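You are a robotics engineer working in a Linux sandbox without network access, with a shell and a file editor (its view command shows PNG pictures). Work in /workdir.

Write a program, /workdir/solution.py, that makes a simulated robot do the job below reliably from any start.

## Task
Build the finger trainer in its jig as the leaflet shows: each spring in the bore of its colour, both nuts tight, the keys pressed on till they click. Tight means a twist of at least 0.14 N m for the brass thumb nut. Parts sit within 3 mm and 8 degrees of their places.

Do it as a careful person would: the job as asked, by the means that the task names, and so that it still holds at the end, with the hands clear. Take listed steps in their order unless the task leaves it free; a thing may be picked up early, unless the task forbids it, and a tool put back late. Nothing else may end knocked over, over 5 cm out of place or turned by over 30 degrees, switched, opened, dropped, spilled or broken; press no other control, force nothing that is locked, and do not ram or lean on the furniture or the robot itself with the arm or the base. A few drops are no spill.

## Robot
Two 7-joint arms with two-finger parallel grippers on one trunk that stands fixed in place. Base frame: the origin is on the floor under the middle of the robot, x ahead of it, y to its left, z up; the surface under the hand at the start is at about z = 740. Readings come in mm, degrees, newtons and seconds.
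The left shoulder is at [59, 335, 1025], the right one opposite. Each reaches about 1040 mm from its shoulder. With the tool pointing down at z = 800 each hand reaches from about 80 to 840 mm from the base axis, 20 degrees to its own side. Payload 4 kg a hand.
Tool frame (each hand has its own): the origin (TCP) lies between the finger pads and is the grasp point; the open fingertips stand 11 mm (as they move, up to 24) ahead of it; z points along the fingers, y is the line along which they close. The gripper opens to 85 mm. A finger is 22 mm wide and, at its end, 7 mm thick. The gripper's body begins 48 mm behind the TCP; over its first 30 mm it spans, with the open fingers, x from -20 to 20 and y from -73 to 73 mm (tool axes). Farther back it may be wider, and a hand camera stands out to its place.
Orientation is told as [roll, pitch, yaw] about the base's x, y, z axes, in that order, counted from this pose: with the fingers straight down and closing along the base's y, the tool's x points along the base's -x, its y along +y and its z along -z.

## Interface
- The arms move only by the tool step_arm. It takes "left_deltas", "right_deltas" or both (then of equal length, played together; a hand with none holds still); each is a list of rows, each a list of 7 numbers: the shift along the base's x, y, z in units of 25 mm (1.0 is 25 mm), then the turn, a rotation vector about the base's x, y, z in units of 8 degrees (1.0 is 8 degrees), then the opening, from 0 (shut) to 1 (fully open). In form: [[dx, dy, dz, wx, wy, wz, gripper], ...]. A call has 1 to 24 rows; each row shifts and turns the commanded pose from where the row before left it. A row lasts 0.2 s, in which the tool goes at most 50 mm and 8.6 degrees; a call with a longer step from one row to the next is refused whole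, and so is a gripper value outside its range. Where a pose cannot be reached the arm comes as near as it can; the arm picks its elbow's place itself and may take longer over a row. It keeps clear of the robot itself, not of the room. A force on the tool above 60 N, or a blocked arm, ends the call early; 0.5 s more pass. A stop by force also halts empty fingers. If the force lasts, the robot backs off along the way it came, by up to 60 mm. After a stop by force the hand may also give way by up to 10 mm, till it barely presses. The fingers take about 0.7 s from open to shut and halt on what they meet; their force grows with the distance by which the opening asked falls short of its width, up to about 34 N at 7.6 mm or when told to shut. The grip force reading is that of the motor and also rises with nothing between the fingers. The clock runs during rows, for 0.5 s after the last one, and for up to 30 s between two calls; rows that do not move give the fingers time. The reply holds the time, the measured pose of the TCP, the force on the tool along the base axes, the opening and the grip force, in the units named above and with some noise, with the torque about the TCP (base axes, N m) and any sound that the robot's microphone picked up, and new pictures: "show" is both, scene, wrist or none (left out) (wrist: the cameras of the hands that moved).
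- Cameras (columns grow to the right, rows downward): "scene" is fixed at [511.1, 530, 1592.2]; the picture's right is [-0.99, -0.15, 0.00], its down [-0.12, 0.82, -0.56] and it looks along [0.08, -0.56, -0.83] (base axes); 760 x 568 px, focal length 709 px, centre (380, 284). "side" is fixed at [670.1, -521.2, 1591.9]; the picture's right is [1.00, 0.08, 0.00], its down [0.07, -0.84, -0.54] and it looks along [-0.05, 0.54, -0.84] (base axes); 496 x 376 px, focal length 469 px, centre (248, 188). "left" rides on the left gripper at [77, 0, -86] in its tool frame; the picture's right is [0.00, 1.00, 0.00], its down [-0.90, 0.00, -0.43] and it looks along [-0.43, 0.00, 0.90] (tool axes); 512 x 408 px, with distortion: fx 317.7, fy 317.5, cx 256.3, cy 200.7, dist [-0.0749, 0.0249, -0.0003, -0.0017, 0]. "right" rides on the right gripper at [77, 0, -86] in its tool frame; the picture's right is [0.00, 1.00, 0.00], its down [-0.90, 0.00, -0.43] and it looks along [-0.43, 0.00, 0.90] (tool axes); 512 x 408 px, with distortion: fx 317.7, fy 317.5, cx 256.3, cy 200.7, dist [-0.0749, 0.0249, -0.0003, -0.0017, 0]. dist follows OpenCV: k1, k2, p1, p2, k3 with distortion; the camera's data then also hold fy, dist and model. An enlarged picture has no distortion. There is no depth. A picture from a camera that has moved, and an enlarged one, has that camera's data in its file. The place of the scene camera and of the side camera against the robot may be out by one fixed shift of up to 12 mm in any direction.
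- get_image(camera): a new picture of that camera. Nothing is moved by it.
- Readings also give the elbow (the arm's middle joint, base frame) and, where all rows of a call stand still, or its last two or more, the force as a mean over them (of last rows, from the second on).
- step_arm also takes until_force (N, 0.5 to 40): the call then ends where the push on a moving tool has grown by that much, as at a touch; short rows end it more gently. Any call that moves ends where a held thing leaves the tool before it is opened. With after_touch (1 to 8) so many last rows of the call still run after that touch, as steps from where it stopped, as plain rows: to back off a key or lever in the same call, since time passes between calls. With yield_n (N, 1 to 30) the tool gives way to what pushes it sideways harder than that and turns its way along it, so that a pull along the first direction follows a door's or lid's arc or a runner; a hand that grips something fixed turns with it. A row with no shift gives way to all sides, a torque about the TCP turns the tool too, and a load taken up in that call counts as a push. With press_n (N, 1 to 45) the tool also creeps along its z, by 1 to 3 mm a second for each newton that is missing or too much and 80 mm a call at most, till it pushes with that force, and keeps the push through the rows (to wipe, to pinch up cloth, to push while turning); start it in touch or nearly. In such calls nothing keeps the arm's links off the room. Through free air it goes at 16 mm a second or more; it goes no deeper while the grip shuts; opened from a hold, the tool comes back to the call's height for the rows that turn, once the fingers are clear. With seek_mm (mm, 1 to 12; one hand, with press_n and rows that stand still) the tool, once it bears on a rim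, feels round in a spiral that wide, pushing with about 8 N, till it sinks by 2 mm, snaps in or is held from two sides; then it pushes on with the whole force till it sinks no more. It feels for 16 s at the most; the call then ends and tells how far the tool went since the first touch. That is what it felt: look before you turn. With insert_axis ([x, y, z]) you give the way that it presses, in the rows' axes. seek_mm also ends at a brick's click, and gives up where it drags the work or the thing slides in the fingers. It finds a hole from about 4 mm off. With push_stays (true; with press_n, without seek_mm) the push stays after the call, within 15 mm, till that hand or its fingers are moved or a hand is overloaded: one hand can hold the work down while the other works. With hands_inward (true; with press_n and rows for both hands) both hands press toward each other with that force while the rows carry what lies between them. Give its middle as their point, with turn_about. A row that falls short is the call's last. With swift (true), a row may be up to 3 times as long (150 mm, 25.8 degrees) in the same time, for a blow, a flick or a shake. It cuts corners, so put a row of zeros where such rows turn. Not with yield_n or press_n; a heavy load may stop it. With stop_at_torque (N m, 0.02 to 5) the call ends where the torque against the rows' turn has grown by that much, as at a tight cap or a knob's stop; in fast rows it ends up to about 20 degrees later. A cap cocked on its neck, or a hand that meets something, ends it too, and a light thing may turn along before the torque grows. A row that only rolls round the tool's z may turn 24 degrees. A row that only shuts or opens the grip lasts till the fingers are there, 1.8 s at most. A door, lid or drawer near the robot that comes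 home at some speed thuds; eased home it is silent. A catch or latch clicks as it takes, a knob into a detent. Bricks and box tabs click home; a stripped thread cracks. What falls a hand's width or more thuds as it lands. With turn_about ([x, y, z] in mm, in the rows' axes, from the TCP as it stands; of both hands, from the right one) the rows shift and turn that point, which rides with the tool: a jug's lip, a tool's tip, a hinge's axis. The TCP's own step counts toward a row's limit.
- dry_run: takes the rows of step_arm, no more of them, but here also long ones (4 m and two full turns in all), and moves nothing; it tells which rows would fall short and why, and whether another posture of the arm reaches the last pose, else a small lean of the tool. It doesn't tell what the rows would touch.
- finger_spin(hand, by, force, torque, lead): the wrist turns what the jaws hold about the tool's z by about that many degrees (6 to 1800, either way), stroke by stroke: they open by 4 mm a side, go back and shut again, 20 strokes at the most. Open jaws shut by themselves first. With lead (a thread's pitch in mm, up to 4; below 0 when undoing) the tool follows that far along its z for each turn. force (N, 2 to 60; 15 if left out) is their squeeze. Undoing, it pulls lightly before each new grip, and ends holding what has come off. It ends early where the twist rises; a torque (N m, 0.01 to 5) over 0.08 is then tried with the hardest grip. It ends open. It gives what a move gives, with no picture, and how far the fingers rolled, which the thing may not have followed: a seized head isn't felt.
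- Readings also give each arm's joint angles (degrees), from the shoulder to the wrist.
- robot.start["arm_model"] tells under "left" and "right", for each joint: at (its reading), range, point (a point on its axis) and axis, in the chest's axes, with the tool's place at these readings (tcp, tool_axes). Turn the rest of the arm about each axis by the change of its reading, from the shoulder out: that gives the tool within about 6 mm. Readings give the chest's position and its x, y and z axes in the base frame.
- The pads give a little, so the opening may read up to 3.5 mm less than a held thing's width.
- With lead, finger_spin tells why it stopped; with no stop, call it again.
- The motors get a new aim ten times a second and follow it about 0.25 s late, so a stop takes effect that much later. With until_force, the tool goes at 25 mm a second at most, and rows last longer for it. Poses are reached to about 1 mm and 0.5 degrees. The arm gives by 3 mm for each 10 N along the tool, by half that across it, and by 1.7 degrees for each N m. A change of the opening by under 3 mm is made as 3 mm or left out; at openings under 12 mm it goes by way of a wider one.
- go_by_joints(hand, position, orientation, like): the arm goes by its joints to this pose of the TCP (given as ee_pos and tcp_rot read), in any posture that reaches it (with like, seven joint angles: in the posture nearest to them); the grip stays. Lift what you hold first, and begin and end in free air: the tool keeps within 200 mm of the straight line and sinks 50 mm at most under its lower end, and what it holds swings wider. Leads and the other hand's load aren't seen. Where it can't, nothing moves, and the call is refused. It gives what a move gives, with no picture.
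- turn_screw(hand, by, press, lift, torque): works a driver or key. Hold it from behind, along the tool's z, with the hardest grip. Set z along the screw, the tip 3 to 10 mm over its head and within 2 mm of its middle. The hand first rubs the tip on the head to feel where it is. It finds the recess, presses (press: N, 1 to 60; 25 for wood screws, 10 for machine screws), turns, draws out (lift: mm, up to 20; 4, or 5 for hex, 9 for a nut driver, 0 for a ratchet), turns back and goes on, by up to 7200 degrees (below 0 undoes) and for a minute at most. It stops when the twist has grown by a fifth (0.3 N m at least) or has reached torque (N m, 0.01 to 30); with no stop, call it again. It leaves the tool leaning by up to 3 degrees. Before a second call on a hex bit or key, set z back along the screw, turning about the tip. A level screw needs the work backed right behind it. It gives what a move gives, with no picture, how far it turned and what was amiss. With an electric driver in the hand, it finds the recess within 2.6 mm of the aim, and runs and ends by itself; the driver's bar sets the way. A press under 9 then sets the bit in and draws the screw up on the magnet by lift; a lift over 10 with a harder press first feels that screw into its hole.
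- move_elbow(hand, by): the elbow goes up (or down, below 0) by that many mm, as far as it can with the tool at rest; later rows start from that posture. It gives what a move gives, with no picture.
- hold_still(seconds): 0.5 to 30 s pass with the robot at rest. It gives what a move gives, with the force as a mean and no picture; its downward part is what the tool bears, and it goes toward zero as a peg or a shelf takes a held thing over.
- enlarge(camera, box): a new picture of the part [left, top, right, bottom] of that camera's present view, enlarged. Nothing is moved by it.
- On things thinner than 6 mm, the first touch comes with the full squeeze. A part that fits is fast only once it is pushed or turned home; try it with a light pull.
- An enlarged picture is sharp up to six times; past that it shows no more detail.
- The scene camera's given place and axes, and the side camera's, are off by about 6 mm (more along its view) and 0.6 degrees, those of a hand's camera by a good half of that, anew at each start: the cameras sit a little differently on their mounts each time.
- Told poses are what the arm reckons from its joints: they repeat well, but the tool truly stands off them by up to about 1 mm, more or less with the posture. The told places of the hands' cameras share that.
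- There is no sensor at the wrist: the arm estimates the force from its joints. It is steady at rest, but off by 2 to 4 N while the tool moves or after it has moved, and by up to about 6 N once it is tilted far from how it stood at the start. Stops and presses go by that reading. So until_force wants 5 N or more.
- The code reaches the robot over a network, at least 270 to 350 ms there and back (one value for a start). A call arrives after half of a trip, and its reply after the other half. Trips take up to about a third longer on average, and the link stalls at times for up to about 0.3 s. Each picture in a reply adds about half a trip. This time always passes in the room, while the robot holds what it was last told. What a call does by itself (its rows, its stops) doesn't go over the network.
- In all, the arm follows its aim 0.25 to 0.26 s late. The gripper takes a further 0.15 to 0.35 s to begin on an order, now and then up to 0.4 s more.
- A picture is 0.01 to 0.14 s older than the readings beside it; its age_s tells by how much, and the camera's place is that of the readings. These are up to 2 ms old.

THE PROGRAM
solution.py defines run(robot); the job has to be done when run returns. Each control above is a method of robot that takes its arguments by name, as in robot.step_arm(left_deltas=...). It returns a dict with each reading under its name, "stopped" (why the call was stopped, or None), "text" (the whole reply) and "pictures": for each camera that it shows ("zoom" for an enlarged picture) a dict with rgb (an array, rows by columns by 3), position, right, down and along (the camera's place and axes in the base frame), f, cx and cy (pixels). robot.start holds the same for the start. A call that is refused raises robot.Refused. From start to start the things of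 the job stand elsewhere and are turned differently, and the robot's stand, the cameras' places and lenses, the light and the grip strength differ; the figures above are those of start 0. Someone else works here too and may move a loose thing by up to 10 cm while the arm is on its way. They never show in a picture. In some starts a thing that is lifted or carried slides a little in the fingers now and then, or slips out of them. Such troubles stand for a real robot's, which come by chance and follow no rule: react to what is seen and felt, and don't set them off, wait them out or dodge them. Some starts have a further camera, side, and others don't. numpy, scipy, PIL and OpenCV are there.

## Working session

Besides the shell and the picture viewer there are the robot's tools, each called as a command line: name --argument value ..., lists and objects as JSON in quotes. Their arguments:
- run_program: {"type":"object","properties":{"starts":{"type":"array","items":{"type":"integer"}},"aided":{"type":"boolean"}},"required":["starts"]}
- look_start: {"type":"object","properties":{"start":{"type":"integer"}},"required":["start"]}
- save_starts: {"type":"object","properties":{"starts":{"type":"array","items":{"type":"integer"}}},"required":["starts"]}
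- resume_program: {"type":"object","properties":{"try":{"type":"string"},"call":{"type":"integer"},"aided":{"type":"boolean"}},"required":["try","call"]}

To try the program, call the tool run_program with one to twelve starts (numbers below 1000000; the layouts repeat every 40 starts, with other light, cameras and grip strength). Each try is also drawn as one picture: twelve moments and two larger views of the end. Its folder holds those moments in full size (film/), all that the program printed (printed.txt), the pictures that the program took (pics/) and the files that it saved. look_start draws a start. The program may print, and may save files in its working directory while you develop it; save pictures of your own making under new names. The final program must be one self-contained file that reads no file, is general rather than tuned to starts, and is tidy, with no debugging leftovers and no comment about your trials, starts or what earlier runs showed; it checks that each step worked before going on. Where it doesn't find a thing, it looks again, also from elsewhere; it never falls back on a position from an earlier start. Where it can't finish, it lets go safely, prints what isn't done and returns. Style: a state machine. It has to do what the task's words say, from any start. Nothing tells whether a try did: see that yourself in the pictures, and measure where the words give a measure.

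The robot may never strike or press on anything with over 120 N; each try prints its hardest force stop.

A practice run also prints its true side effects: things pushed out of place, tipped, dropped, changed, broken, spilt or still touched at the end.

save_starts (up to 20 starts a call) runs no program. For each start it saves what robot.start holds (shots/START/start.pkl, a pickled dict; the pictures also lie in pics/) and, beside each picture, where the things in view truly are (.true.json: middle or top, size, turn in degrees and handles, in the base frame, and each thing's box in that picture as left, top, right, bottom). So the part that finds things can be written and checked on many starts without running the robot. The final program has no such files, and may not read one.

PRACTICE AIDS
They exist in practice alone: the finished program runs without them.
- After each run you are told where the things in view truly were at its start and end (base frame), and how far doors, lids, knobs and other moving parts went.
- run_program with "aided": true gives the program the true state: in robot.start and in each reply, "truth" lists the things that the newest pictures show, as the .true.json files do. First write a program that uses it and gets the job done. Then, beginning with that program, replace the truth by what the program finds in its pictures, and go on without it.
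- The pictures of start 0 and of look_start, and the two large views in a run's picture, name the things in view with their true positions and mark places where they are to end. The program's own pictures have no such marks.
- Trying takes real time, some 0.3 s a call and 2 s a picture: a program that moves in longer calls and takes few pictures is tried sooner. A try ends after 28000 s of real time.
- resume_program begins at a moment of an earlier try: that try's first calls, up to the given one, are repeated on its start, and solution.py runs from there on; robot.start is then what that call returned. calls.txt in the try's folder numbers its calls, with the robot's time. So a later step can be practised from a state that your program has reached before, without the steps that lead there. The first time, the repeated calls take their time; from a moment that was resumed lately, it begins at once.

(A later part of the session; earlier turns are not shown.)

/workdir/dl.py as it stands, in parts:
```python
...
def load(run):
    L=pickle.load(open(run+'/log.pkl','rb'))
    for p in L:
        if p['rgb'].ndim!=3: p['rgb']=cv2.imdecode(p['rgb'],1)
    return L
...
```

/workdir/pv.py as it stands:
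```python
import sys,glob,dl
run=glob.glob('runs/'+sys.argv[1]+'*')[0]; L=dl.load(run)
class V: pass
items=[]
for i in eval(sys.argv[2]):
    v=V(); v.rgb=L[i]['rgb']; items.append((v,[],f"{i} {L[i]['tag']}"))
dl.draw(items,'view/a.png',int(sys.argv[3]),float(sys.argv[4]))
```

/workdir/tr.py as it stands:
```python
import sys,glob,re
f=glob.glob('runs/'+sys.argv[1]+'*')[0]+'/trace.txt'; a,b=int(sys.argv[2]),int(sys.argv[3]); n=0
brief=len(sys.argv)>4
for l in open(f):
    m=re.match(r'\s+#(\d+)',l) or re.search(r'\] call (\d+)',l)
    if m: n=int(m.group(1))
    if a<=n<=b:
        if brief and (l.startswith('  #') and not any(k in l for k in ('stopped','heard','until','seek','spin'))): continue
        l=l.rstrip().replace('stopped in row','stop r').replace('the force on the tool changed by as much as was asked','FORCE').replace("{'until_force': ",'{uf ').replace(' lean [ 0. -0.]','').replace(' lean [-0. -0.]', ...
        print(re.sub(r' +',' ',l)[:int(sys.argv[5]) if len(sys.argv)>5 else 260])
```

run_program --starts '[32,34,35,36,37,38,39,44,47,53,58,61]' --aided true

```text
start 32: the program ran to its end; ended at 523 s after 354 calls; force stops 0; side effects: none; picture: runs/038_start32/film.png
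truly, at the start (base frame, mm): black trainer frame middle [808.0, 152.0, 775.0], turned -86.0 degrees; silver guide plate middle [807.0, -121.0, 755.0], turned -67.0 degrees; yellow spring middle [731.0, 201.0, 776.0], turned -88.0 degrees; white plunger middle [674.0, 299.0, 765.0], turned -88.0 degrees; red spring middle [728.0, 301.0, 776.0], turned -88.0 degrees; white plunger middle [676.0, 249.0, 765.0], turned -88.0 degrees; green spring middle [733.0, 151.0, 776.0], turned -88.0 degrees; white plunger middle [677.0, 199.0, 765.0], turned -88.0 degrees; blue spring middle [730.0, 251.0, 776.0], turned -88.0 degrees; white plunger middle [679.0, 149.0, 765.0], turned -88.0 degrees; teal finger key middle [553.0, -171.0, 747.0], turned -57.0 degrees; teal finger key middle [680.0, -285.0, 747.0], turned -114.0 degrees; teal finger key middle [638.0, -121.0, 747.0], turned -112.0 degrees; teal finger key middle [820.0, -258.0, 747.0], turned -102.0 degrees; brass thumb nut middle [769.0, -254.0, 752.0], turned -99.0 degrees; brass thumb nut middle [703.0, -327.0, 752.0], turned -124.0 degrees
truly, at the end (base frame, mm): black trainer frame middle [699.0, -1.0, 785.0], turned -90.0 degrees; silver guide plate middle [758.0, -104.0, 749.0], turned -76.0 degrees; yellow spring middle [700.0, 33.0, 778.0], turned -88.0 degrees; white plunger middle [700.0, 32.0, 807.0], turned -88.0 degrees; red spring middle [700.0, 11.0, 778.0], turned -88.0 degrees; white plunger middle [700.0, 10.0, 807.0], turned -88.0 degrees; green spring middle [700.0, -12.0, 778.0], turned -89.0 degrees; white plunger middle [700.0, -34.0, 807.0], turned -88.0 degrees; blue spring middle [700.0, -34.0, 778.0], turned -88.0 degrees; white plunger middle [699.0, -12.0, 807.0], turned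 -88.0 degrees; teal finger key middle [553.0, -171.0, 747.0], turned -57.0 degrees; teal finger key middle [680.0, -285.0, 747.0], turned -114.0 degrees; teal finger key middle [638.0, -121.0, 747.0], turned -112.0 degrees; teal finger key middle [820.0, -258.0, 747.0], turned -102.0 degrees; brass thumb nut middle [769.0, -254.0, 752.0], turned -99.0 degrees; brass thumb nut middle [703.0, -327.0, 752.0], turned -124.0 degrees
Stopped: no plate is to be seen that can be taken. Not done: put on the guide plate; put on the nut at the square end; put on the nut at the round end; tighten the nut at the square end; tighten the nut at the round end; press on the key over the yellow spring; press on the key over the red spring; press on the key over the green spring; press on the key over the blue spring
9:FIND>FIND@192 [drop9] 9:AIM>LOST@206 9:SURVEY>FIND@222 9:FIND>FIND@224 9:FIND>FIND@228 9:FIND>FIND@234 9:SURVEY>FIND@251 9:SURVEY>FIND@260 9:SURVEY>FIND@277 9:SURVEY>FIND@290 9:SURVEY>FIND@313 9:SURVEY>FIND@328 9:SURVEY>FIND@353 | sim 523s real 530s calls 354

start 34: the program ran to its end; ended at 577 s after 389 calls; force stops 0; side effects: none; picture: runs/038_start34/film.png
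truly, at the start (base frame, mm): black trainer frame middle [814.0, 95.0, 775.0], turned -87.0 degrees; silver guide plate middle [800.0, -173.0, 755.0], turned -95.0 degrees; yellow spring middle [758.0, 287.0, 776.0], turned -83.0 degrees; white plunger middle [691.0, 380.0, 765.0], turned -83.0 degrees; red spring middle [745.0, 386.0, 776.0], turned -83.0 degrees; white plunger middle [698.0, 330.0, 765.0], turned -83.0 degrees; green spring middle [764.0, 238.0, 776.0], turned -83.0 degrees; white plunger middle [704.0, 280.0, 765.0], turned -83.0 degrees; blue spring middle [751.0, 337.0, 776.0], turned -83.0 degrees; white plunger middle [710.0, 231.0, 765.0], turned -83.0 degrees; teal finger key middle [673.0, -153.0, 747.0], turned -61.0 degrees; teal finger key middle [643.0, -112.0, 747.0], turned -71.0 degrees; teal finger key middle [624.0, -157.0, 747.0], turned -104.0 degrees; teal finger key middle [678.0, -236.0, 747.0], turned -111.0 degrees; brass thumb nut middle [726.0, -349.0, 752.0], turned -90.0 degrees; brass thumb nut middle [605.0, -258.0, 752.0], turned -72.0 degrees
truly, at the end (base frame, mm): black trainer frame middle [700.0, 0.0, 785.0], turned -90.0 degrees; silver guide plate middle [700.0, 0.0, 806.0], turned -90.0 degrees; yellow spring middle [700.0, 33.0, 778.0], turned -99.0 degrees; white plunger middle [700.0, 33.0, 807.0], turned -82.0 degrees; red spring middle [700.0, 11.0, 778.0], turned -102.0 degrees; white plunger middle [700.0, 10.0, 807.0], turned -82.0 degrees; green spring middle [700.0, -12.0, 778.0], turned -100.0 degrees; white plunger middle [700.0, -12.0, 807.0], turned -82.0 degrees; blue spring middle [700.0, -33.0, 778.0], turned -99.0 degrees; white plunger middle [700.0, -33.0, 807.0], turned -81.0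 degrees; teal finger key middle [673.0, -153.0, 747.0], turned -61.0 degrees; teal finger key middle [643.0, -112.0, 747.0], turned -71.0 degrees; teal finger key middle [624.0, -157.0, 747.0], turned -104.0 degrees; teal finger key middle [678.0, -236.0, 747.0], turned -111.0 degrees; brass thumb nut middle [726.0, -349.0, 752.0], turned -90.0 degrees; brass thumb nut middle [605.0, -258.0, 752.0], turned -72.0 degrees
The finger trainer is built.
1:FIND>FIND@53 4:SURVEY>FIND@122 4:SURVEY>FIND@132 9:FIND>FIND@232 [drop9] 9:AIM>LOST@244 [drop9] 9:AIM>LOST@263 9:(3>0) [drop9] 9:AIM>LOST@306 9:SURVEY>FIND@322 9:FIND>FIND@324 9:FIND>FIND@337 9:SURVEY>FIND@349 9:SURVEY>FIND@358 9:FIND>FIND@360 | sim 577s real 597s calls 389

start 35: the program ran to its end; ended at 761 s after 490 calls; force stops 0; side effects: none; picture: runs/038_start35/film.png
truly, at the start (base frame, mm): black trainer frame middle [789.0, 137.0, 775.0], turned -116.0 degrees; silver guide plate middle [821.0, -50.0, 755.0], turned -70.0 degrees; yellow spring middle [597.0, 155.0, 776.0], turned -105.0 degrees; white plunger middle [571.0, 266.0, 765.0], turned -105.0 degrees; red spring middle [623.0, 251.0, 776.0], turned -105.0 degrees; white plunger middle [558.0, 218.0, 765.0], turned -105.0 degrees; green spring middle [584.0, 107.0, 776.0], turned -105.0 degrees; white plunger middle [545.0, 169.0, 765.0], turned -105.0 degrees; blue spring middle [610.0, 203.0, 776.0], turned -105.0 degrees; white plunger middle [532.0, 121.0, 765.0], turned -105.0 degrees; teal finger key middle [628.0, -72.0, 747.0], turned -102.0 degrees; teal finger key middle [774.0, -160.0, 747.0], turned -57.0 degrees; teal finger key middle [704.0, -146.0, 747.0], turned -83.0 degrees; teal finger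 key middle [808.0, -236.0, 747.0], turned -71.0 degrees; brass thumb nut middle [683.0, -287.0, 752.0], turned -71.0 degrees; brass thumb nut middle [766.0, -336.0, 752.0], turned -91.0 degrees
truly, at the end (base frame, mm): black trainer frame middle [700.0, 0.0, 785.0], turned -90.0 degrees; silver guide plate middle [772.0, -64.0, 743.0], turned -77.0 degrees; yellow spring middle [700.0, 32.0, 778.0], turned -75.0 degrees; white plunger middle [700.0, 10.0, 807.0], turned -104.0 degrees; red spring middle [700.0, 11.0, 778.0], turned -105.0 degrees; white plunger middle [700.0, 32.0, 807.0], turned -115.0 degrees; green spring middle [700.0, -11.0, 778.0], turned -105.0 degrees; white plunger middle [700.0, -34.0, 807.0], turned -105.0 degrees; blue spring middle [700.0, -33.0, 778.0], turned -105.0 degrees; white plunger middle [699.0, -12.0, 807.0], turned -105.0 degrees; teal finger key middle [628.0, -72.0, 747.0], turned -102.0 degrees; teal finger key middle [774.0, -160.0, 747.0], turned -57.0 degrees; teal finger key middle [704.0, -146.0, 747.0], turned -83.0 degrees; teal finger key middle [808.0, -236.0, 747.0], turned -71.0 degrees; brass thumb nut middle [683.0, -287.0, 752.0], turned -71.0 degrees; brass thumb nut middle [766.0, -336.0, 752.0], turned -91.0 degrees
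Stopped: no plate is to be seen that can be taken. Not done: put on the guide plate; put on the nut at the square end; put on the nut at the round end; tighten the nut at the square end; tighten the nut at the round end; press on the key over the yellow spring; press on the key over the red spring; press on the key over the green spring; press on the key over the blue spring
0:FIND>FIND@22 5:FIND>FIND@130 5:FIND>FIND@132 7:AIM>LOST@180 7:SURVEY>FIND@192 7:SURVEY>FIND@201 7:FIND>FIND@203 7:SURVEY>FIND@212 7:SURVEY>FIND@221 8:(97>97) 8:(97>0) [drop9] 9:AIM>LOST@330 9:SURVEY>FIND@346 9:FIND>FIND@348 9:SURVEY>FIND@371 9:SURVEY>FIND@394 9:SURVEY>FIND@407 9:SURVEY>FIND@420 9:SURVEY>FIND@436 9:SURVEY>FIND@447 9:SURVEY>FIND@457 9:SURVEY>FIND@480 | sim 761s real 767s calls 490

start 36: the program ran to its end; ended at 439 s after 295 calls; force stops 0; side effects: none; picture: runs/038_start36/film.png
truly, at the start (base frame, mm): black trainer frame middle [820.0, 158.0, 775.0], turned -107.0 degrees; silver guide plate middle [800.0, -55.0, 755.0], turned -106.0 degrees; yellow spring middle [692.0, 253.0, 776.0], turned -86.0 degrees; white plunger middle [631.0, 349.0, 765.0], turned -86.0 degrees; red spring middle [685.0, 353.0, 776.0], turned -86.0 degrees; white plunger middle [635.0, 299.0, 765.0], turned -86.0 degrees; green spring middle [696.0, 204.0, 776.0], turned -86.0 degrees; white plunger middle [638.0, 249.0, 765.0], turned -86.0 degrees; blue spring middle [689.0, 303.0, 776.0], turned -86.0 degrees; white plunger middle [642.0, 199.0, 765.0], turned -86.0 degrees; teal finger key middle [532.0, -147.0, 747.0], turned -120.0 degrees; teal finger key middle [674.0, -148.0, 747.0], turned -85.0 degrees; teal finger key middle [616.0, -111.0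, 747.0], turned -128.0 degrees; teal finger key middle [757.0, -224.0, 747.0], turned -101.0 degrees; brass thumb nut middle [588.0, -264.0, 752.0], turned -62.0 degrees; brass thumb nut middle [643.0, -284.0, 752.0], turned -88.0 degrees
truly, at the end (base frame, mm): black trainer frame middle [699.0, 0.0, 785.0], turned -90.0 degrees; silver guide plate middle [699.0, 0.0, 806.0], turned -90.0 degrees; yellow spring middle [699.0, 33.0, 778.0], turned -85.0 degrees; white plunger middle [699.0, 33.0, 807.0], turned -86.0 degrees; red spring middle [699.0, 11.0, 778.0], turned -86.0 degrees; white plunger middle [699.0, 11.0, 807.0], turned -86.0 degrees; green spring middle [699.0, -11.0, 778.0], turned -86.0 degrees; white plunger middle [699.0, -11.0, 807.0], turned -85.0 degrees; blue spring middle [700.0, -33.0, 778.0], turned -86.0 degrees; white plunger middle [699.0, -33.0, 807.0], turned -85.0 degrees; teal finger key middle [532.0, -147.0, 747.0], turned -120.0 degrees; teal finger key middle [674.0, -148.0, 747.0], turned -85.0 degrees; teal finger key middle [616.0, -111.0, 747.0], turned -128.0 degrees; teal finger key middle [757.0, -224.0, 747.0], turned -101.0 degrees; brass thumb nut middle [588.0, -264.0, 752.0], turned -62.0 degrees; brass thumb nut middle [643.0, -284.0, 752.0], turned -88.0 degrees
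The finger trainer is built.
5:FIND>FIND@118 [drop9] 9:AIM>LOST@203 9:(7>0) [drop9] 9:AIM>LOST@246 [drop9] 9:AIM>LOST@265 | sim 439s real 453s calls 295

start 37: the program ran to its end; ended at 408 s after 273 calls; force stops 0; side effects: none; picture: runs/038_start37/film.png
truly, at the start (base frame, mm): black trainer frame middle [818.0, 157.0, 775.0], turned -91.0 degrees; silver guide plate middle [811.0, -90.0, 755.0], turned -97.0 degrees; yellow spring middle [738.0, 223.0, 776.0], turned -71.0 degrees; white plunger middle [655.0, 300.0, 765.0], turned -71.0 degrees; red spring middle [706.0, 318.0, 776.0], turned -71.0 degrees; white plunger middle [671.0, 253.0, 765.0], turned -71.0 degrees; green spring middle [754.0, 175.0, 776.0], turned -71.0 degrees; white plunger middle [687.0, 206.0, 765.0], turned -71.0 degrees; blue spring middle [722.0, 270.0, 776.0], turned -71.0 degrees; white plunger middle [703.0, 158.0, 765.0], turned -71.0 degrees; teal finger key middle [623.0, -142.0, 747.0], turned -65.0 degrees; teal finger key middle [621.0, -208.0, 747.0], turned -105.0 degrees; teal finger key middle [689.0, -184.0, 747.0], turned -99.0 degrees; teal finger key middle [732.0, -206.0, 747.0], turned -88.0 degrees; brass thumb nut middle [573.0, -236.0, 752.0], turned -68.0 degrees; brass thumb nut middle [616.0, -273.0, 752.0], turned -55.0 degrees
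truly, at the end (base frame, mm): black trainer frame middle [701.0, 0.0, 785.0], turned -90.0 degrees; silver guide plate middle [701.0, 0.0, 806.0], turned -90.0 degrees; yellow spring middle [701.0, 33.0, 778.0], turned -72.0 degrees; white plunger middle [701.0, 33.0, 807.0], turned -71.0 degrees; red spring middle [701.0, 11.0, 778.0], turned -72.0 degrees; white plunger middle [702.0, 11.0, 807.0], turned -72.0 degrees; green spring middle [701.0, -11.0, 778.0], turned -72.0 degrees; white plunger middle [701.0, -11.0, 807.0], turned -71.0 degrees; blue spring middle [701.0, -33.0, 778.0], turned -72.0 degrees; white plunger middle [701.0, -33.0, 807.0], turned -71.0 degrees; teal finger key middle [623.0, -142.0, 747.0], turned -65.0 degrees; teal finger key middle [621.0, -208.0, 747.0], turned -105.0 degrees; teal finger key middle [689.0, -184.0, 747.0], turned -99.0 degrees; teal finger key middle [732.0, -206.0, 747.0], turned -88.0 degrees; brass thumb nut middle [573.0, -236.0, 752.0], turned -68.0 degrees; brass thumb nut middle [616.0, -273.0, 752.0], turned -55.0 degrees
The finger trainer is built.
5:FIND>FIND@119 [drop9] 9:AIM>LOST@208 [drop9] 9:AIM>LOST@227 [drop9] 9:AIM>LOST@246 | sim 408s real 441s calls 273

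start 38: the program ran to its end; ended at 577 s after 375 calls; force stops 0; side effects: none; picture: runs/038_start38/film.png
truly, at the start (base frame, mm): black trainer frame middle [826.0, 149.0, 775.0], turned -75.0 degrees; silver guide plate middle [807.0, -97.0, 755.0], turned -91.0 degrees; yellow spring middle [715.0, 232.0, 776.0], turned -62.0 degrees; white plunger middle [620.0, 294.0, 765.0], turned -62.0 degrees; red spring middle [667.0, 320.0, 776.0], turned -62.0 degrees; white plunger middle [643.0, 250.0, 765.0], turned -62.0 degrees; green spring middle [738.0, 188.0, 776.0], turned -62.0 degrees; white plunger middle [667.0, 206.0, 765.0], turned -62.0 degrees; blue spring middle [691.0, 276.0, 776.0], turned -62.0 degrees; white plunger middle [691.0, 162.0, 765.0], turned -62.0 degrees; teal finger key middle [568.0, -140.0, 747.0], turned -62.0 degrees; teal finger key middle [756.0, -152.0, 747.0], turned -56.0 degrees; teal finger key middle [712.0, -185.0, 747.0], turned -90.0 degrees; teal finger key middle [711.0, -248.0, 747.0], turned -63.0 degrees; brass thumb nut middle [768.0, -249.0, 752.0], turned -96.0 degrees; brass thumb nut middle [652.0, -284.0, 752.0], turned -82.0 degrees
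truly, at the end (base frame, mm): black trainer frame middle [700.0, 1.0, 785.0], turned -90.0 degrees; silver guide plate middle [699.0, 1.0, 806.0], turned -90.0 degrees; yellow spring middle [700.0, 34.0, 778.0], turned -61.0 degrees; white plunger middle [700.0, 34.0, 807.0], turned -62.0 degrees; red spring middle [699.0, 12.0, 778.0], turned -62.0 degrees; white plunger middle [700.0, 12.0, 807.0], turned -62.0 degrees; green spring middle [700.0, -10.0, 778.0], turned -62.0 degrees; white plunger middle [700.0, -10.0, 807.0], turned -62.0 degrees; blue spring middle [699.0, -32.0, 778.0], turned -62.0 degrees; white plunger middle [699.0, -32.0, 807.0], turned -63.0 degrees; teal finger key middle [568.0, -140.0, 747.0], turned -62.0 degrees; teal finger key middle [756.0, -152.0, 747.0], turned -56.0 degrees; teal finger key middle [712.0, -185.0, 747.0], turned -90.0 degrees; teal finger key middle [711.0, -248.0, 747.0], turned -63.0 degrees; brass thumb nut middle [768.0, -249.0, 752.0], turned -96.0 degrees; brass thumb nut middle [652.0, -284.0, 752.0], turned -82.0 degrees
The finger trainer is built.
6:FIND>FIND@142 9:FIND>FIND@204 [drop9] 9:AIM>LOST@214 [drop9] 9:AIM>LOST@233 9:(0>0) 9:PICK>FIND@270 9:FIND>FIND@272 [drop9] 9:AIM>LOST@289 9:SURVEY>SLIDE@305 9:SURVEY>SLIDE@323 9:(0>0) | sim 577s real 583s calls 375

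start 39: the program ran to its end; ended at 660 s after 419 calls; force stops 0; side effects: none; picture: runs/038_start39/film.png
truly, at the start (base frame, mm): black trainer frame middle [816.0, 64.0, 775.0], turned -75.0 degrees; silver guide plate middle [803.0, -132.0, 755.0], turned -104.0 degrees; yellow spring middle [759.0, 274.0, 776.0], turned -93.0 degrees; white plunger middle [710.0, 376.0, 765.0], turned -93.0 degrees; red spring middle [763.0, 373.0, 776.0], turned -93.0 degrees; white plunger middle [707.0, 326.0, 765.0], turned -93.0 degrees; green spring middle [757.0, 224.0, 776.0], turned -93.0 degrees; white plunger middle [705.0, 276.0, 765.0], turned -93.0 degrees; blue spring middle [761.0, 324.0, 776.0], turned -93.0 degrees; white plunger middle [703.0, 226.0, 765.0], turned -93.0 degrees; teal finger key middle [582.0, -104.0, 747.0], turned -110.0 degrees; teal finger key middle [612.0, -177.0, 747.0], turned -85.0 degrees; teal finger key middle [621.0, -227.0, 747.0], turned -108.0 degrees; teal finger key middle [665.0, -190.0, 747.0], turned -116.0 degrees; brass thumb nut middle [538.0, -211.0, 752.0], turned -122.0 degrees; brass thumb nut middle [770.0, -315.0, 752.0], turned -98.0 degrees
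truly, at the end (base frame, mm): black trainer frame middle [700.0, -1.0, 785.0], turned -90.0 degrees; silver guide plate middle [701.0, -1.0, 806.0], turned -90.0 degrees; yellow spring middle [701.0, 33.0, 778.0], turned -93.0 degrees; white plunger middle [701.0, 32.0, 807.0], turned 72.0 degrees; red spring middle [701.0, 10.0, 778.0], turned -107.0 degrees; white plunger middle [701.0, 10.0, 807.0], turned -93.0 degrees; green spring middle [701.0, -12.0, 778.0], turned -93.0 degrees; white plunger middle [701.0, -12.0, 807.0], turned -93.0 degrees; blue spring middle [700.0, -34.0, 778.0], turned -108.0 degrees; white plunger middle [700.0, -34.0, 807.0], turned -93.0 degrees; teal finger key middle [582.0, -104.0, 747.0], turned -110.0 degrees; teal finger key middle [612.0, -177.0, 747.0], turned -85.0 degrees; teal finger key middle [621.0, -227.0, 747.0], turned -108.0 degrees; teal finger key middle [665.0, -190.0, 747.0], turned -116.0 degrees; brass thumb nut middle [538.0, -211.0, 752.0], turned -122.0 degrees; brass thumb nut middle [770.0, -315.0, 752.0], turned -98.0 degrees
The finger trainer is built.
4:SURVEY>FIND@113 4:SURVEY>FIND@123 5:FIND>FIND@146 5:FIND>FIND@149 7:FIND>FIND@189 8:AIM>LOST@216 8:(97>97) 8:(97>0) [drop9] 9:AIM>LOST@302 [drop9] 9:AIM>LOST@321 9:(0>0) [drop9] 9:AIM>LOST@365 9:(11>0) | sim 660s real 662s calls 419

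start 44: the program ran to its end; ended at 645 s after 427 calls; force stops 0; side effects: none; picture: runs/038_start44/film.png
truly, at the start (base frame, mm): black trainer frame middle [767.0, 86.0, 775.0], turned -89.0 degrees; silver guide plate middle [811.0, -159.0, 755.0], turned -59.0 degrees; yellow spring middle [757.0, 278.0, 776.0], turned -88.0 degrees; white plunger middle [699.0, 375.0, 765.0], turned -88.0 degrees; red spring middle [753.0, 378.0, 776.0], turned -88.0 degrees; white plunger middle [701.0, 326.0, 765.0], turned -88.0 degrees; green spring middle [759.0, 228.0, 776.0], turned -88.0 degrees; white plunger middle [703.0, 276.0, 765.0], turned -88.0 degrees; blue spring middle [755.0, 328.0, 776.0], turned -88.0 degrees; white plunger middle [705.0, 226.0, 765.0], turned -88.0 degrees; teal finger key middle [765.0, -50.0, 747.0], turned -57.0 degrees; teal finger key middle [604.0, -265.0, 747.0], turned -95.0 degrees; teal finger key middle [718.0, -200.0, 747.0], turned -54.0 degrees; teal finger key middle [595.0, -170.0, 747.0], turned -78.0 degrees; brass thumb nut middle [645.0, -338.0, 752.0], turned -116.0 degrees; brass thumb nut middle [715.0, -312.0, 752.0], turned -123.0 degrees
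truly, at the end (base frame, mm): black trainer frame middle [700.0, 0.0, 785.0], turned -90.0 degrees; silver guide plate middle [700.0, 0.0, 806.0], turned -90.0 degrees; yellow spring middle [701.0, 33.0, 778.0], turned -103.0 degrees; white plunger middle [701.0, 33.0, 807.0], turned -88.0 degrees; red spring middle [701.0, 10.0, 778.0], turned -104.0 degrees; white plunger middle [701.0, 11.0, 807.0], turned -87.0 degrees; green spring middle [701.0, -11.0, 778.0], turned -103.0 degrees; white plunger middle [700.0, -11.0, 807.0], turned -87.0 degrees; blue spring middle [700.0, -33.0, 778.0], turned -103.0 degrees; white plunger middle [701.0, -33.0, 807.0], turned -87.0 degrees; teal finger key middle [765.0, -50.0, 747.0], turned -57.0 degrees; teal finger key middle [604.0, -265.0, 747.0], turned -95.0 degrees; teal finger key middle [718.0, -200.0, 747.0], turned -54.0 degrees; teal finger key middle [595.0, -170.0, 747.0], turned -78.0 degrees; brass thumb nut middle [645.0, -338.0, 752.0], turned -116.0 degrees; brass thumb nut middle [715.0, -312.0, 752.0], turned -123.0 degrees
The finger trainer is built.
8:FIND>FIND@195 [drop9] 9:AIM>LOST@226 [drop9] 9:AIM>LOST@247 9:SURVEY>FIND@263 9:SURVEY>FIND@272 9:FIND>FIND@275 9:FIND>FIND@284 9:FIND>FIND@288 9:FIND>FIND@296 9:SURVEY>FIND@305 9:SURVEY>FIND@323 9:SURVEY>FIND@334 9:SURVEY>FIND@350 9:(0>0) [drop9] 9:AIM>LOST@397 | sim 645s real 648s calls 427

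start 47: the program ran to its end; ended at 486 s after 316 calls; force stops 0; side effects: none; picture: runs/038_start47/film.png
truly, at the start (base frame, mm): black trainer frame middle [847.0, 68.0, 775.0], turned -77.0 degrees; silver guide plate middle [792.0, -164.0, 755.0], turned -106.0 degrees; yellow spring middle [661.0, 226.0, 776.0], turned -103.0 degrees; white plunger middle [630.0, 336.0, 765.0], turned -103.0 degrees; red spring middle [682.0, 324.0, 776.0], turned -103.0 degrees; white plunger middle [619.0, 287.0, 765.0], turned -103.0 degrees; green spring middle [650.0, 177.0, 776.0], turned -103.0 degrees; white plunger middle [608.0, 238.0, 765.0], turned -103.0 degrees; blue spring middle [671.0, 275.0, 776.0], turned -103.0 degrees; white plunger middle [597.0, 189.0, 765.0], turned -103.0 degrees; teal finger key middle [666.0, -175.0, 747.0], turned -85.0 degrees; teal finger key middle [619.0, -251.0, 747.0], turned -116.0 degrees; teal finger key middle [620.0, -168.0, 747.0], turned -96.0 degrees; teal finger key middle [635.0, -130.0, 747.0], turned -74.0 degrees; brass thumb nut middle [551.0, -236.0, 752.0], turned -61.0 degrees; brass thumb nut middle [767.0, -329.0, 752.0], turned -89.0 degrees
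truly, at the end (base frame, mm): black trainer frame middle [700.0, 0.0, 785.0], turned -90.0 degrees; silver guide plate middle [700.0, 0.0, 806.0], turned 90.0 degrees; yellow spring middle [700.0, 33.0, 778.0], turned -102.0 degrees; white plunger middle [700.0, 34.0, 807.0], turned -103.0 degrees; red spring middle [700.0, 11.0, 778.0], turned -102.0 degrees; white plunger middle [700.0, 11.0, 807.0], turned -102.0 degrees; green spring middle [700.0, -11.0, 778.0], turned -102.0 degrees; white plunger middle [700.0, -11.0, 807.0], turned -102.0 degrees; blue spring middle [700.0, -33.0, 778.0], turned -102.0 degrees; white plunger middle [700.0, -33.0, 807.0], turned -103.0 degrees; teal finger key middle [666.0, -175.0, 747.0], turned -85.0 degrees; teal finger key middle [619.0, -251.0, 747.0], turned -116.0 degrees; teal finger key middle [620.0, -168.0, 747.0], turned -96.0 degrees; teal finger key middle [635.0, -130.0, 747.0], turned -74.0 degrees; brass thumb nut middle [551.0, -236.0, 752.0], turned -61.0 degrees; brass thumb nut middle [767.0, -329.0, 752.0], turned -89.0 degrees
The finger trainer is built.
7:FIND>FIND@157 9:SURVEY>FIND@205 [drop9] 9:AIM>LOST@222 [drop9] 9:AIM>LOST@242 [drop9] 9:AIM>LOST@261 9:(5>0) | sim 486s real 538s calls 316

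start 53: the program ran to its end; ended at 439 s after 309 calls; force stops 0; side effects: none; picture: runs/038_start53/film.png
truly, at the start (base frame, mm): black trainer frame middle [812.0, 63.0, 775.0], turned -96.0 degrees; silver guide plate middle [812.0, -116.0, 755.0], turned -86.0 degrees; yellow spring middle [618.0, 116.0, 776.0], turned -92.0 degrees; white plunger middle [568.0, 218.0, 765.0], turned -92.0 degrees; red spring middle [622.0, 216.0, 776.0], turned -92.0 degrees; white plunger middle [566.0, 168.0, 765.0], turned -92.0 degrees; green spring middle [616.0, 66.0, 776.0], turned -92.0 degrees; white plunger middle [564.0, 119.0, 765.0], turned -92.0 degrees; blue spring middle [620.0, 166.0, 776.0], turned -92.0 degrees; white plunger middle [562.0, 69.0, 765.0], turned -92.0 degrees; teal finger key middle [592.0, -71.0, 747.0], turned -63.0 degrees; teal finger key middle [622.0, -163.0, 747.0], turned -74.0 degrees; teal finger key middle [712.0, -169.0, 747.0], turned -105.0 degrees; teal finger key middle [697.0, -221.0, 747.0], turned -92.0 degrees; brass thumb nut middle [626.0, -322.0, 752.0], turned -101.0 degrees; brass thumb nut middle [611.0, -228.0, 752.0], turned -67.0 degrees
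truly, at the end (base frame, mm): black trainer frame middle [701.0, 0.0, 785.0], turned -90.0 degrees; silver guide plate middle [701.0, 0.0, 806.0], turned -90.0 degrees; yellow spring middle [701.0, 33.0, 778.0], turned -93.0 degrees; white plunger middle [701.0, 33.0, 807.0], turned -93.0 degrees; red spring middle [701.0, 11.0, 778.0], turned -93.0 degrees; white plunger middle [701.0, 11.0, 807.0], turned -95.0 degrees; green spring middle [701.0, -11.0, 778.0], turned -93.0 degrees; white plunger middle [701.0, -11.0, 807.0], turned -93.0 degrees; blue spring middle [701.0, -34.0, 778.0], turned -93.0 degrees; white plunger middle [701.0, -34.0, 807.0], turned -93.0 degrees; teal finger key middle [506.0, -83.0, 747.0], turned 72.0 degrees; teal finger key middle [550.0, -193.0, 747.0], turned -72.0 degrees; teal finger key middle [712.0, -169.0, 747.0], turned -105.0 degrees; teal finger key middle [697.0, -221.0, 747.0], turned -92.0 degrees; brass thumb nut middle [626.0, -322.0, 752.0], turned -101.0 degrees; brass thumb nut middle [611.0, -228.0, 752.0], turned -67.0 degrees
The finger trainer is built.
9:FIND>FIND@194 [drop9] 9:AIM>LOST@204 [drop9] 9:AIM>LOST@223 9:(6>0) 9:PICK>FIND@262 9:FIND>FIND@264 [drop9] 9:AIM>LOST@281 | sim 439s real 464s calls 309

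start 58: the program ran to its end; ended at 444 s after 301 calls; force stops 0; side effects: none; picture: runs/038_start58/film.png
truly, at the start (base frame, mm): black trainer frame middle [810.0, 150.0, 775.0], turned -85.0 degrees; silver guide plate middle [792.0, -65.0, 755.0], turned -111.0 degrees; yellow spring middle [632.0, 194.0, 776.0], turned -113.0 degrees; white plunger middle [622.0, 307.0, 765.0], turned -113.0 degrees; red spring middle [671.0, 286.0, 776.0], turned -113.0 degrees; white plunger middle [602.0, 261.0, 765.0], turned -113.0 degrees; green spring middle [612.0, 148.0, 776.0], turned -113.0 degrees; white plunger middle [582.0, 215.0, 765.0], turned -113.0 degrees; blue spring middle [652.0, 240.0, 776.0], turned -113.0 degrees; white plunger middle [562.0, 169.0, 765.0], turned -113.0 degrees; teal finger key middle [702.0, -143.0, 747.0], turned -54.0 degrees; teal finger key middle [542.0, -212.0, 747.0], turned -93.0 degrees; teal finger key middle [636.0, -56.0, 747.0], turned -98.0 degrees; teal finger key middle [728.0, -283.0, 747.0], turned -86.0 degrees; brass thumb nut middle [555.0, -255.0, 752.0], turned -113.0 degrees; brass thumb nut middle [647.0, -336.0, 752.0], turned -64.0 degrees
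truly, at the end (base frame, mm): black trainer frame middle [699.0, -1.0, 785.0], turned -90.0 degrees; silver guide plate middle [699.0, -1.0, 806.0], turned -90.0 degrees; yellow spring middle [699.0, 32.0, 778.0], turned -113.0 degrees; white plunger middle [699.0, 32.0, 807.0], turned -113.0 degrees; red spring middle [699.0, 10.0, 778.0], turned -113.0 degrees; white plunger middle [699.0, -12.0, 807.0], turned -113.0 degrees; green spring middle [699.0, -12.0, 778.0], turned -114.0 degrees; white plunger middle [699.0, 10.0, 807.0], turned -113.0 degrees; blue spring middle [699.0, -34.0, 778.0], turned -113.0 degrees; white plunger middle [699.0, -34.0, 807.0], turned -113.0 degrees; teal finger key middle [702.0, -143.0, 747.0], turned -54.0 degrees; teal finger key middle [542.0, -212.0, 747.0], turned -93.0 degrees; teal finger key middle [636.0, -56.0, 747.0], turned -98.0 degrees; teal finger key middle [728.0, -283.0, 747.0], turned -86.0 degrees; brass thumb nut middle [555.0, -255.0, 752.0], turned -113.0 degrees; brass thumb nut middle [647.0, -336.0, 752.0], turned -64.0 degrees
The finger trainer is built.
6:FIND>FIND@140 [drop9] 9:AIM>LOST@211 [drop9] 9:AIM>LOST@230 [drop9] 9:AIM>LOST@249 9:(2>0) | sim 444s real 458s calls 301

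start 61: the program ran to its end; ended at 682 s after 447 calls; force stops 0; side effects: none; picture: runs/038_start61/film.png
truly, at the start (base frame, mm): black trainer frame middle [801.0, 94.0, 775.0], turned -61.0 degrees; silver guide plate middle [810.0, -159.0, 755.0], turned -91.0 degrees; yellow spring middle [667.0, 286.0, 776.0], turned -69.0 degrees; white plunger middle [581.0, 360.0, 765.0], turned -69.0 degrees; red spring middle [631.0, 379.0, 776.0], turned -69.0 degrees; white plunger middle [599.0, 313.0, 765.0], turned -69.0 degrees; green spring middle [685.0, 239.0, 776.0], turned -69.0 degrees; white plunger middle [617.0, 266.0, 765.0], turned -69.0 degrees; blue spring middle [649.0, 333.0, 776.0], turned -69.0 degrees; white plunger middle [635.0, 220.0, 765.0], turned -69.0 degrees; teal finger key middle [563.0, -139.0, 747.0], turned -96.0 degrees; teal finger key middle [599.0, -150.0, 747.0], turned -96.0 degrees; teal finger key middle [749.0, -176.0, 747.0], turned -110.0 degrees; teal finger key middle [697.0, -281.0, 747.0], turned -73.0 degrees; brass thumb nut middle [688.0, -348.0, 752.0], turned -107.0 degrees; brass thumb nut middle [595.0, -303.0, 752.0], turned -111.0 degrees
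truly, at the end (base frame, mm): black trainer frame middle [700.0, -1.0, 785.0], turned -90.0 degrees; silver guide plate middle [701.0, -1.0, 806.0], turned -90.0 degrees; yellow spring middle [700.0, 32.0, 778.0], turned -69.0 degrees; white plunger middle [700.0, 32.0, 807.0], turned -70.0 degrees; red spring middle [700.0, 10.0, 778.0], turned -73.0 degrees; white plunger middle [700.0, 10.0, 807.0], turned -70.0 degrees; green spring middle [700.0, -12.0, 778.0], turned -70.0 degrees; white plunger middle [700.0, -12.0, 807.0], turned -69.0 degrees; blue spring middle [700.0, -34.0, 778.0], turned -70.0 degrees; white plunger middle [700.0, -34.0, 807.0], turned -69.0 degrees; teal finger key middle [563.0, -139.0, 747.0], turned -96.0 degrees; teal finger key middle [599.0, -150.0, 747.0], turned -96.0 degrees; teal finger key middle [709.0, -202.0, 749.0], turned -141.0 degrees; teal finger key middle [697.0, -281.0, 747.0], turned -73.0 degrees; brass thumb nut middle [688.0, -348.0, 752.0], turned -107.0 degrees; brass thumb nut middle [595.0, -303.0, 752.0], turned -111.0 degrees
The finger trainer is built.
7:FIND>FIND@176 [drop9] 9:AIM>LOST@223 9:SURVEY>FIND@239 9:FIND>FIND@241 9:SURVEY>FIND@250 9:FIND>FIND@254 9:FIND>FIND@258 9:SURVEY>FIND@276 [drop9] 9:AIM>LOST@300 [drop9] 9:AIM>LOST@319 9:(0>0) 9:SURVEY>FIND@358 9:FIND>FIND@360 9:SURVEY>FIND@371 9:FIND>FIND@373 9:FIND>FIND@384 9:FIND>FIND@388 9:FIND>FIND@390 9:SURVEY>FIND@406 9:SURVEY>FIND@417 | sim 681s real 680s calls 447
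```

```bash
cd /workdir; for a in "32 200 225" "35 322 350" ; do set -- $a; echo == $1; python3 tr.py 038_start$1 $2 $3 b 200 | grep -v "^SEARCH\|^FIND"; done; echo == 53; python3 tr.py 038_start53 225 280 | cut -c1-200 | grep -v "^SEARCH"
```

```text
== 32
 #201 299.6 r 8x [ -0.4 0.5 -31.4] {uf 8} -> [804, -128.7, 774.4] [19.1, 16.8, -61.4] F[2, -0.1, 0.1] w37.2
 TRUTH [([806, -121, 787], -67, 0)]
AIM [put on the guide plate] call 203 t=302
 #205 307.4 r 7x [-42.5 38. 93.6] -> [745.5, -75.9, 900.9] [19.1, 17.1, -76.4] F[0.1, 1, -1.4] w38.4 heard: thud
CHAOS 9 3 7
 TRUTH [([758, -104, 749], -76, 12)]
LOST [put on the guide plate] call 206 t=309
 TRUTH [([758, -104, 749], -76, 12)]
SURVEY [put on the guide plate] call 211 t=314
 fit64 pic73 any_pose lead [ 758.7 -102.41 752.22] [([758.5, -104.5, 749], 12), ([758.5, -104.5, 749.1], 12), ([759.8, -104.5, 747.6], 0)]
 TRUTH [([758, -104, 749], -76, 12)]
== 35
PICK [put on the guide plate] call 322 t=494
 fit71 pic130 plate [821.09 -49.53 752.23] yaw -69.8 q1.00
 fit72 pic130 plate [821.08 -49.53 752.24] yaw -69.8 q1.00 marks 1.00
 #325 502.1 r 8x [ -0. -0.1 -31.6] {uf 8} -> [816.1, -58.7, 774.4] [22.2, 16.8, -63.1] F[-1.1, 0.1, 0.4] w37.2
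 TRUTH [([820, -50, 787], -70, 0)]
AIM [put on the guide plate] call 327 t=505
 #329 507.0 r 6x [-26.9 0.7 93.1] -> [803.9, -58.6, 817.9] [22.4, 16.8, -63.1] F[-1.2, -0.8, 0.9] w0.0 stop r 1 (right hand): the held thing left the tool
CHAOS 9 2 7
 TRUTH [([772, -64, 743], -77, 180)]
LOST [put on the guide plate] call 330 t=508
 TRUTH [([772, -64, 743], -77, 180)]
SURVEY [put on the guide plate] call 335 t=514
 fit73 pic135 any_pose lead [771.18 -64.51 752.23] [([772.7, -64.1, 743.3], 0), ([772.7, -64.1, 743.3], 0), ([772.7, -64.2, 743.3], 0)]
 TRUTH [([772, -64, 743], -77, 180)]
== 53
 #225 316.7 r 10x [-53.2 -76.3 117.5] -> [741, -157.7, 923.3] [-0.2, 18.1, -89.5] F[-0.4, 1.1, 1.3] w35.0
 TRUTH [([835, -112, 750], -55, 6)]
FIND [put on the guide plate] call 226 t=317
 #227 318.3 r 2x [ 3.2 -33.6 0.2] -> [744.3, -191.6, 924] [-0.1, 18.1, -90] F[0.8, 1, 1.6] w35.0
SURVEY [put on the guide plate] call 228 t=318
 #230 320.8 r 4x [-32.2 58.1 -14.7] -> [712.3, -132.7, 909.7] [0, -2.1, -89.8] F[1.4, 0, 1.6] w35.0
 #233 323.9 r 7x [ 55.5 -21. -18.6] -> [768.2, -154.4, 890.8] [22.9, 16.7, -82.9] F[0, 1.1, 0.8] w35.0
 fit66 pic80 any_pose lead [ 832.19 -109.32 751.33] [([835.1, -112.2, 749.3], 6), ([835.1, -112.2, 749.4], 6), ([836.3, -111.3, 750.3], 37)]
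 #236 328.4 r 10x [-250.8 -80.2 73.2] -> [517, -233.8, 963.7] [0.2, 18, -89.8] F[0.9, 1.4, 1.6] w35.0
 #238 330.8 r 6x [ -0. 149.9 0.1] -> [516.7, -83.7, 963.8] [0.1, 17.9, -89.8] F[0, 1, 0.3] w35.0
 plan None [ 835.12 -111.86 746.36] yaw 125.3 lean [ 0.6 -5.6] tilt 6 rest 0 w 24.5 38.5 crowd 0.4 left [125.02 -38. -2.75] flip None stretch 688 cpu 1.4
 TRUTH [([835, -112, 750], -55, 6)]
PICK [put on the guide plate] call 239 t=331
 #240 334.2 r 9x [ -36.8 -255.9 -14.1] -> [480.5, -340.8, 949.4] [0.1, 18, -89.8] F[0.1, 1.1, 1.9] w35.0
 #241 339.0 l 20x [ 332.7 -422.2 -145.3] -> [813.5, -81, 804.6] [-3.5, 37.7, 122.8] F[-0.7, -1.3, -2.3] w38.4
 fit67 pic85 plate [ 833.2 -114.16 745.33] yaw 125.1 lean [ 0.6 -5.6] q0.99
 #243 342.0 l 8x [ -2.3 -1.9 -33.2] {uf 8} -> [811, -82.7, 771.6] [-3.5, 37.7, 122.8] F[1.4, -1.8, -1.1] w38.4
 #244 343.8 l 1x [0. 0. 0.] -> [811.3, -82.6, 771.7] [-4, 38.1, 122.5] F[2.2, -0.4, -2.1] w23.9
 #245 345.2 l 3x [ 0. 0. 32.] -> [810.9, -82.4, 804.3] [-4, 37.9, 122.5] F[-0.5, -0.8, -2.6] w23.9
 TRUTH [([835, -112, 782], -55, 6)]
SET_DOWN [put on the guide plate] call 245 t=345
 #246 349.9 l 17x [-291. 3.4 -6.4] -> [520.4, -79.1, 797] [-0.3, 43.2, 89.6] F[0, -0.7, -1.3] w23.9
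 #247 350.9 l 1x [ -0.1 -0. -26. ] -> [520.8, -79.2, 771.1] [-0.3, 43.3, 89.6] F[0, -2.3, -1.4] w23.9
 #248 352.5 l 4x [-0.2 -0. -9. ] {uf 6} -> [520.5, -79.4, 764.7] [-0.3, 43.3, 89.6] F[0.3, -0.3, 2.6] w23.9
 #249 354.7 l 1x [0. 0. 0.] -> [520.4, -79.3, 764.7] [-0.3, 43.2, 89.6] F[0.9, -1.3, -1.7] w38.8
 #250 356.1 l 3x [ 0. 0. 32.] -> [520.5, -78.8, 794.6] [-0.3, 43.2, 89.6] F[0.1, -1, -3] w38.8
FIND [put on the guide plate] call 250 t=356
 #251 360.5 l 18x [-40.7 420.4 155. ] -> [480, 341.2, 949.5] [-0.4, 17.9, 89.9] F[0.1, -1.7, -2.4] w38.8
 #252 362.5 r 6x [ 36.7 140.7 -25.7] -> [517, -199.2, 923.7] [0.1, 17.9, -89.8] F[0, 1.4, 1.8] w35.0
SURVEY [put on the guide plate] call 253 t=362
 #255 364.9 r 4x [ 1.7 96.2 -14.6] -> [519, -103.5, 909.2] [0.1, -2.1, -89.9] F[0.9, 0.5, 1.4] w35.0
 #258 368.0 r 7x [-61.6 -59. -18.5] -> [456.2, -162.1, 890.4] [22.9, 16.4, -83] F[0.8, 0.3, 0.6] w35.0
 fit68 pic89 any_pose lead [ 521.73 -117.57 751.33] [([521.7, -117.5, 743.4], 0), ([521.7, -117.5, 743.1], 0), ([521.7, -117.5, 743.1], 0)]
 plan None [ 521.69 -117.51 740.37] yaw -90.2 tilt 0 rest None w 24.5 37 crowd 0.0 right [-90.21 -18. -0. ] flip 0 stretch 478 cpu 0.7
 TRUTH [([522, -118, 743], -90, 0)]
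PICK [put on the guide plate] call 260 t=368
 #261 371.7 r 7x [ 64.8 37.1 -92.6] -> [521.7, -124.6, 798.2] [-0.1, 18, -90.3] F[0.6, 0.6, 1.5] w38.0
 fit69 pic92 plate [ 524.38 -114.46 740.35] yaw -88.2 q0.14
 fit70 pic92 plate [ 524.28 -114.84 740.36] yaw -88.5 q0.15 marks 0.00
 TRUTH [([562, -197, 743], -91, 0)]
FIND [put on the guide plate] call 262 t=372
 #263 374.8 r 7x [ -3.2 -71.9 126.2] -> [518.1, -197.2, 924.2] [0, 18.1, -90.3] F[0.4, 0.6, 0.4] w38.0
FIND [put on the guide plate] call 264 t=375
 #265 376.7 r 3x [ 39.4 -46. 0. ] -> [557.4, -243.4, 923.6] [-0.1, 18.1, -89.8] F[0.9, 0.8, 1.4] w38.0
SURVEY [put on the guide plate] call 266 t=377
 #268 379.3 r 4x [ 1. 70.9 -14.5] -> [558.5, -172.1, 909.7] [0.1, -2, -89.9] F[-0.8, -1.3, 2] w38.0
 #271 382.6 r 7x [-61.5 -59.1 -18.5] -> [497.4, -231.3, 890.9] [23, 16.6, -83.3] F[0, 1.1, 1.4] w38.0
 fit71 pic97 any_pose lead [ 562.01 -186.61 751.33] [([561.7, -196.9, 743.3], 0), ([561.8, -196.9, 743], 0), ([561.8, -196.9, 743], 0)]
 plan None [ 561.68 -196.87 740.33] yaw -91.2 tilt 0 rest None w 24.5 37 crowd 0.8 right [-91.18 -18. -0. ] flip 0 stretch 503 cpu 0.9
 TRUTH [([562, -197, 743], -91, 0)]
PICK [put on the guide plate] call 273 t=383
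 #274 386.6 r 7x [ 64.2 26.9 -92.6] -> [561.3, -204, 798.3] [-0.2, 17.8, -91.3] F[-0.2, 0.8, 0.9] w38.0
 fit72 pic100 plate [ 561.74 -196.94 739.74] yaw -91.2 q1.00
 fit73 pic100 plate [ 561.73 -196.96 739.57] yaw -91.2 q1.00 marks 0.90
 #276 389.8 r 8x [ 0.1 0. -32.8] {uf 8} -> [561.7, -204.4, 765.7] [-0.2, 17.8, -91.3] F[-0.2, 0, 1.2] w38.0
 #277 391.4 r 1x [0. 0. 0.] -> [562, -203.6, 766.4] [-0.1, 17.8, -91.3] F[-0.4, 0.5, 1.9] w23.9
 #278 392.8 r 3x [ 0. 0. 32.] -> [561.4, -203.9, 798] [-0.2, 17.8, -91.3] F[0.3, 1.2, -0.1] w23.9
 TRUTH [([561, -197, 775], -91, 0)]
AIM [put on the guide plate] call 278 t=393
 #279 394.5 r 4x [54.5 43.1 4.5] -> [616.4, -160.4, 802.4] [0.1, 18.2, -91.2] F[0.6, 0.3, 0.1] w23.9
 #280 396.9 r 8x [ 72.7 57.4 101.1] -> [688.9, -104, 903.5] [0, 17.9, -90.9] F[0.6, 1.5, 1.4] w38.8
```

```bash
cd /workdir; cat > tk.py <<'E'
import sys,glob,pickle
run=glob.glob('runs/'+sys.argv[1]+'*')[0]; L=pickle.load(open(run+'/log.pkl','rb')); seen=[]
for i,p in enumerate(L):
    for t in p['truth'] or []:
        if any(n in t['name'] for n in sys.argv[2:]):
            c=(t['name'][-8:],tuple(t['centre']))
            if not any(a==c[0] and max(abs(x-y) for x,y in zip(b,c[1]))<3 for a,b in seen): seen.append(c); print(i,p['call'],p['tag'],c,t['yaw'],t['tilt'])
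E
python3 tk.py 038_start53 key rest plate; echo; python3 tk.py 038_start38 key rest plate;  echo; python3 tk.py 038_start61 key rest plate; python3 pv.py 038_start53 "[76,78,83,84,86,88,92,93]" 4 .6
```

```text
0 3 prepare jig ('de plate', (812.0, -116.0, 755.0)) -86.0 0
0 3 prepare jig ('nger key', (592.0, -71.0, 747.0)) -63.0 0
0 3 prepare jig ('nger key', (622.0, -163.0, 747.0)) -74.0 0
0 3 prepare jig ('nger key', (712.0, -169.0, 747.0)) -105.0 0
0 3 prepare jig ('nger key', (697.0, -221.0, 747.0)) -92.0 0
68 207 lost plate ('de plate', (826.0, -111.0, 755.0)) -70.0 0
76 226 lost plate ('de plate', (835.0, -112.0, 750.0)) -55.0 6
86 253 find plate ('de plate', (522.0, -118.0, 743.0)) -90.0 0
92 262 pick plate ('de plate', (562.0, -197.0, 743.0)) -91.0 0
101 284 lost plate ('de plate', (583.0, -108.0, 743.0)) -55.0 0
101 284 lost plate ('nger key', (506.0, -83.0, 747.0)) 72.0 0
101 284 lost plate ('nger key', (550.0, -193.0, 747.0)) -72.0 0
109 301 aim plate ('de plate', (737.0, -54.0, 880.0)) -90.0 0
111 308 check plate ('de plate', (701.0, 0.0, 806.0)) -90.0 0

0 3 prepare jig ('de plate', (807.0, -97.0, 755.0)) -91.0 0
0 3 prepare jig ('nger key', (568.0, -140.0, 747.0)) -62.0 0
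0 3 prepare jig ('nger key', (756.0, -152.0, 747.0)) -56.0 0
0 3 prepare jig ('nger key', (712.0, -185.0, 747.0)) -90.0 0
0 3 prepare jig ('nger key', (711.0, -248.0, 747.0)) -63.0 0
69 217 lost plate ('de plate', (782.0, -80.0, 755.0)) -79.0 0
77 236 lost plate ('de plate', (641.0, -79.0, 743.0)) -86.0 0
87 261 find plate ('de plate', (581.0, -31.0, 743.0)) -90.0 0
93 270 pick plate ('de plate', (525.0, 44.0, 743.0)) -91.0 0
102 292 lost plate ('de plate', (645.0, -20.0, 743.0)) -90.0 0
111 312 find plate ('de plate', (638.0, -19.0, 743.0)) -91.0 0
128 353 find plate ('de plate', (609.0, -30.0, 743.0)) -90.0 0
135 367 aim plate ('de plate', (736.0, -50.0, 881.0)) -90.0 0
137 374 check plate ('de plate', (699.0, 1.0, 806.0)) -90.0 0

0 3 prepare jig ('de plate', (810.0, -159.0, 755.0)) -91.0 0
0 3 prepare jig ('nger key', (563.0, -139.0, 747.0)) -96.0 0
0 3 prepare jig ('nger key', (599.0, -150.0, 747.0)) -96.0 0
0 3 prepare jig ('nger key', (749.0, -176.0, 747.0)) -110.0 0
0 3 prepare jig ('nger key', (697.0, -281.0, 747.0)) -73.0 0
73 226 lost plate ('de plate', (781.0, -135.0, 743.0)) -100.0 0
113 303 lost plate ('de plate', (768.0, -142.0, 743.0)) -89.0 0
113 303 lost plate ('nger key', (709.0, -202.0, 749.0)) -141.0 85
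121 322 lost plate ('de plate', (759.0, -98.0, 743.0)) -104.0 180
131 347 find plate ('de plate', (609.0, -29.0, 743.0)) -90.0 180
180 436 aim plate ('de plate', (725.0, -51.0, 882.0)) -90.0 180
182 446 check plate ('de plate', (701.0, -1.0, 806.0)) -90.0 180
```

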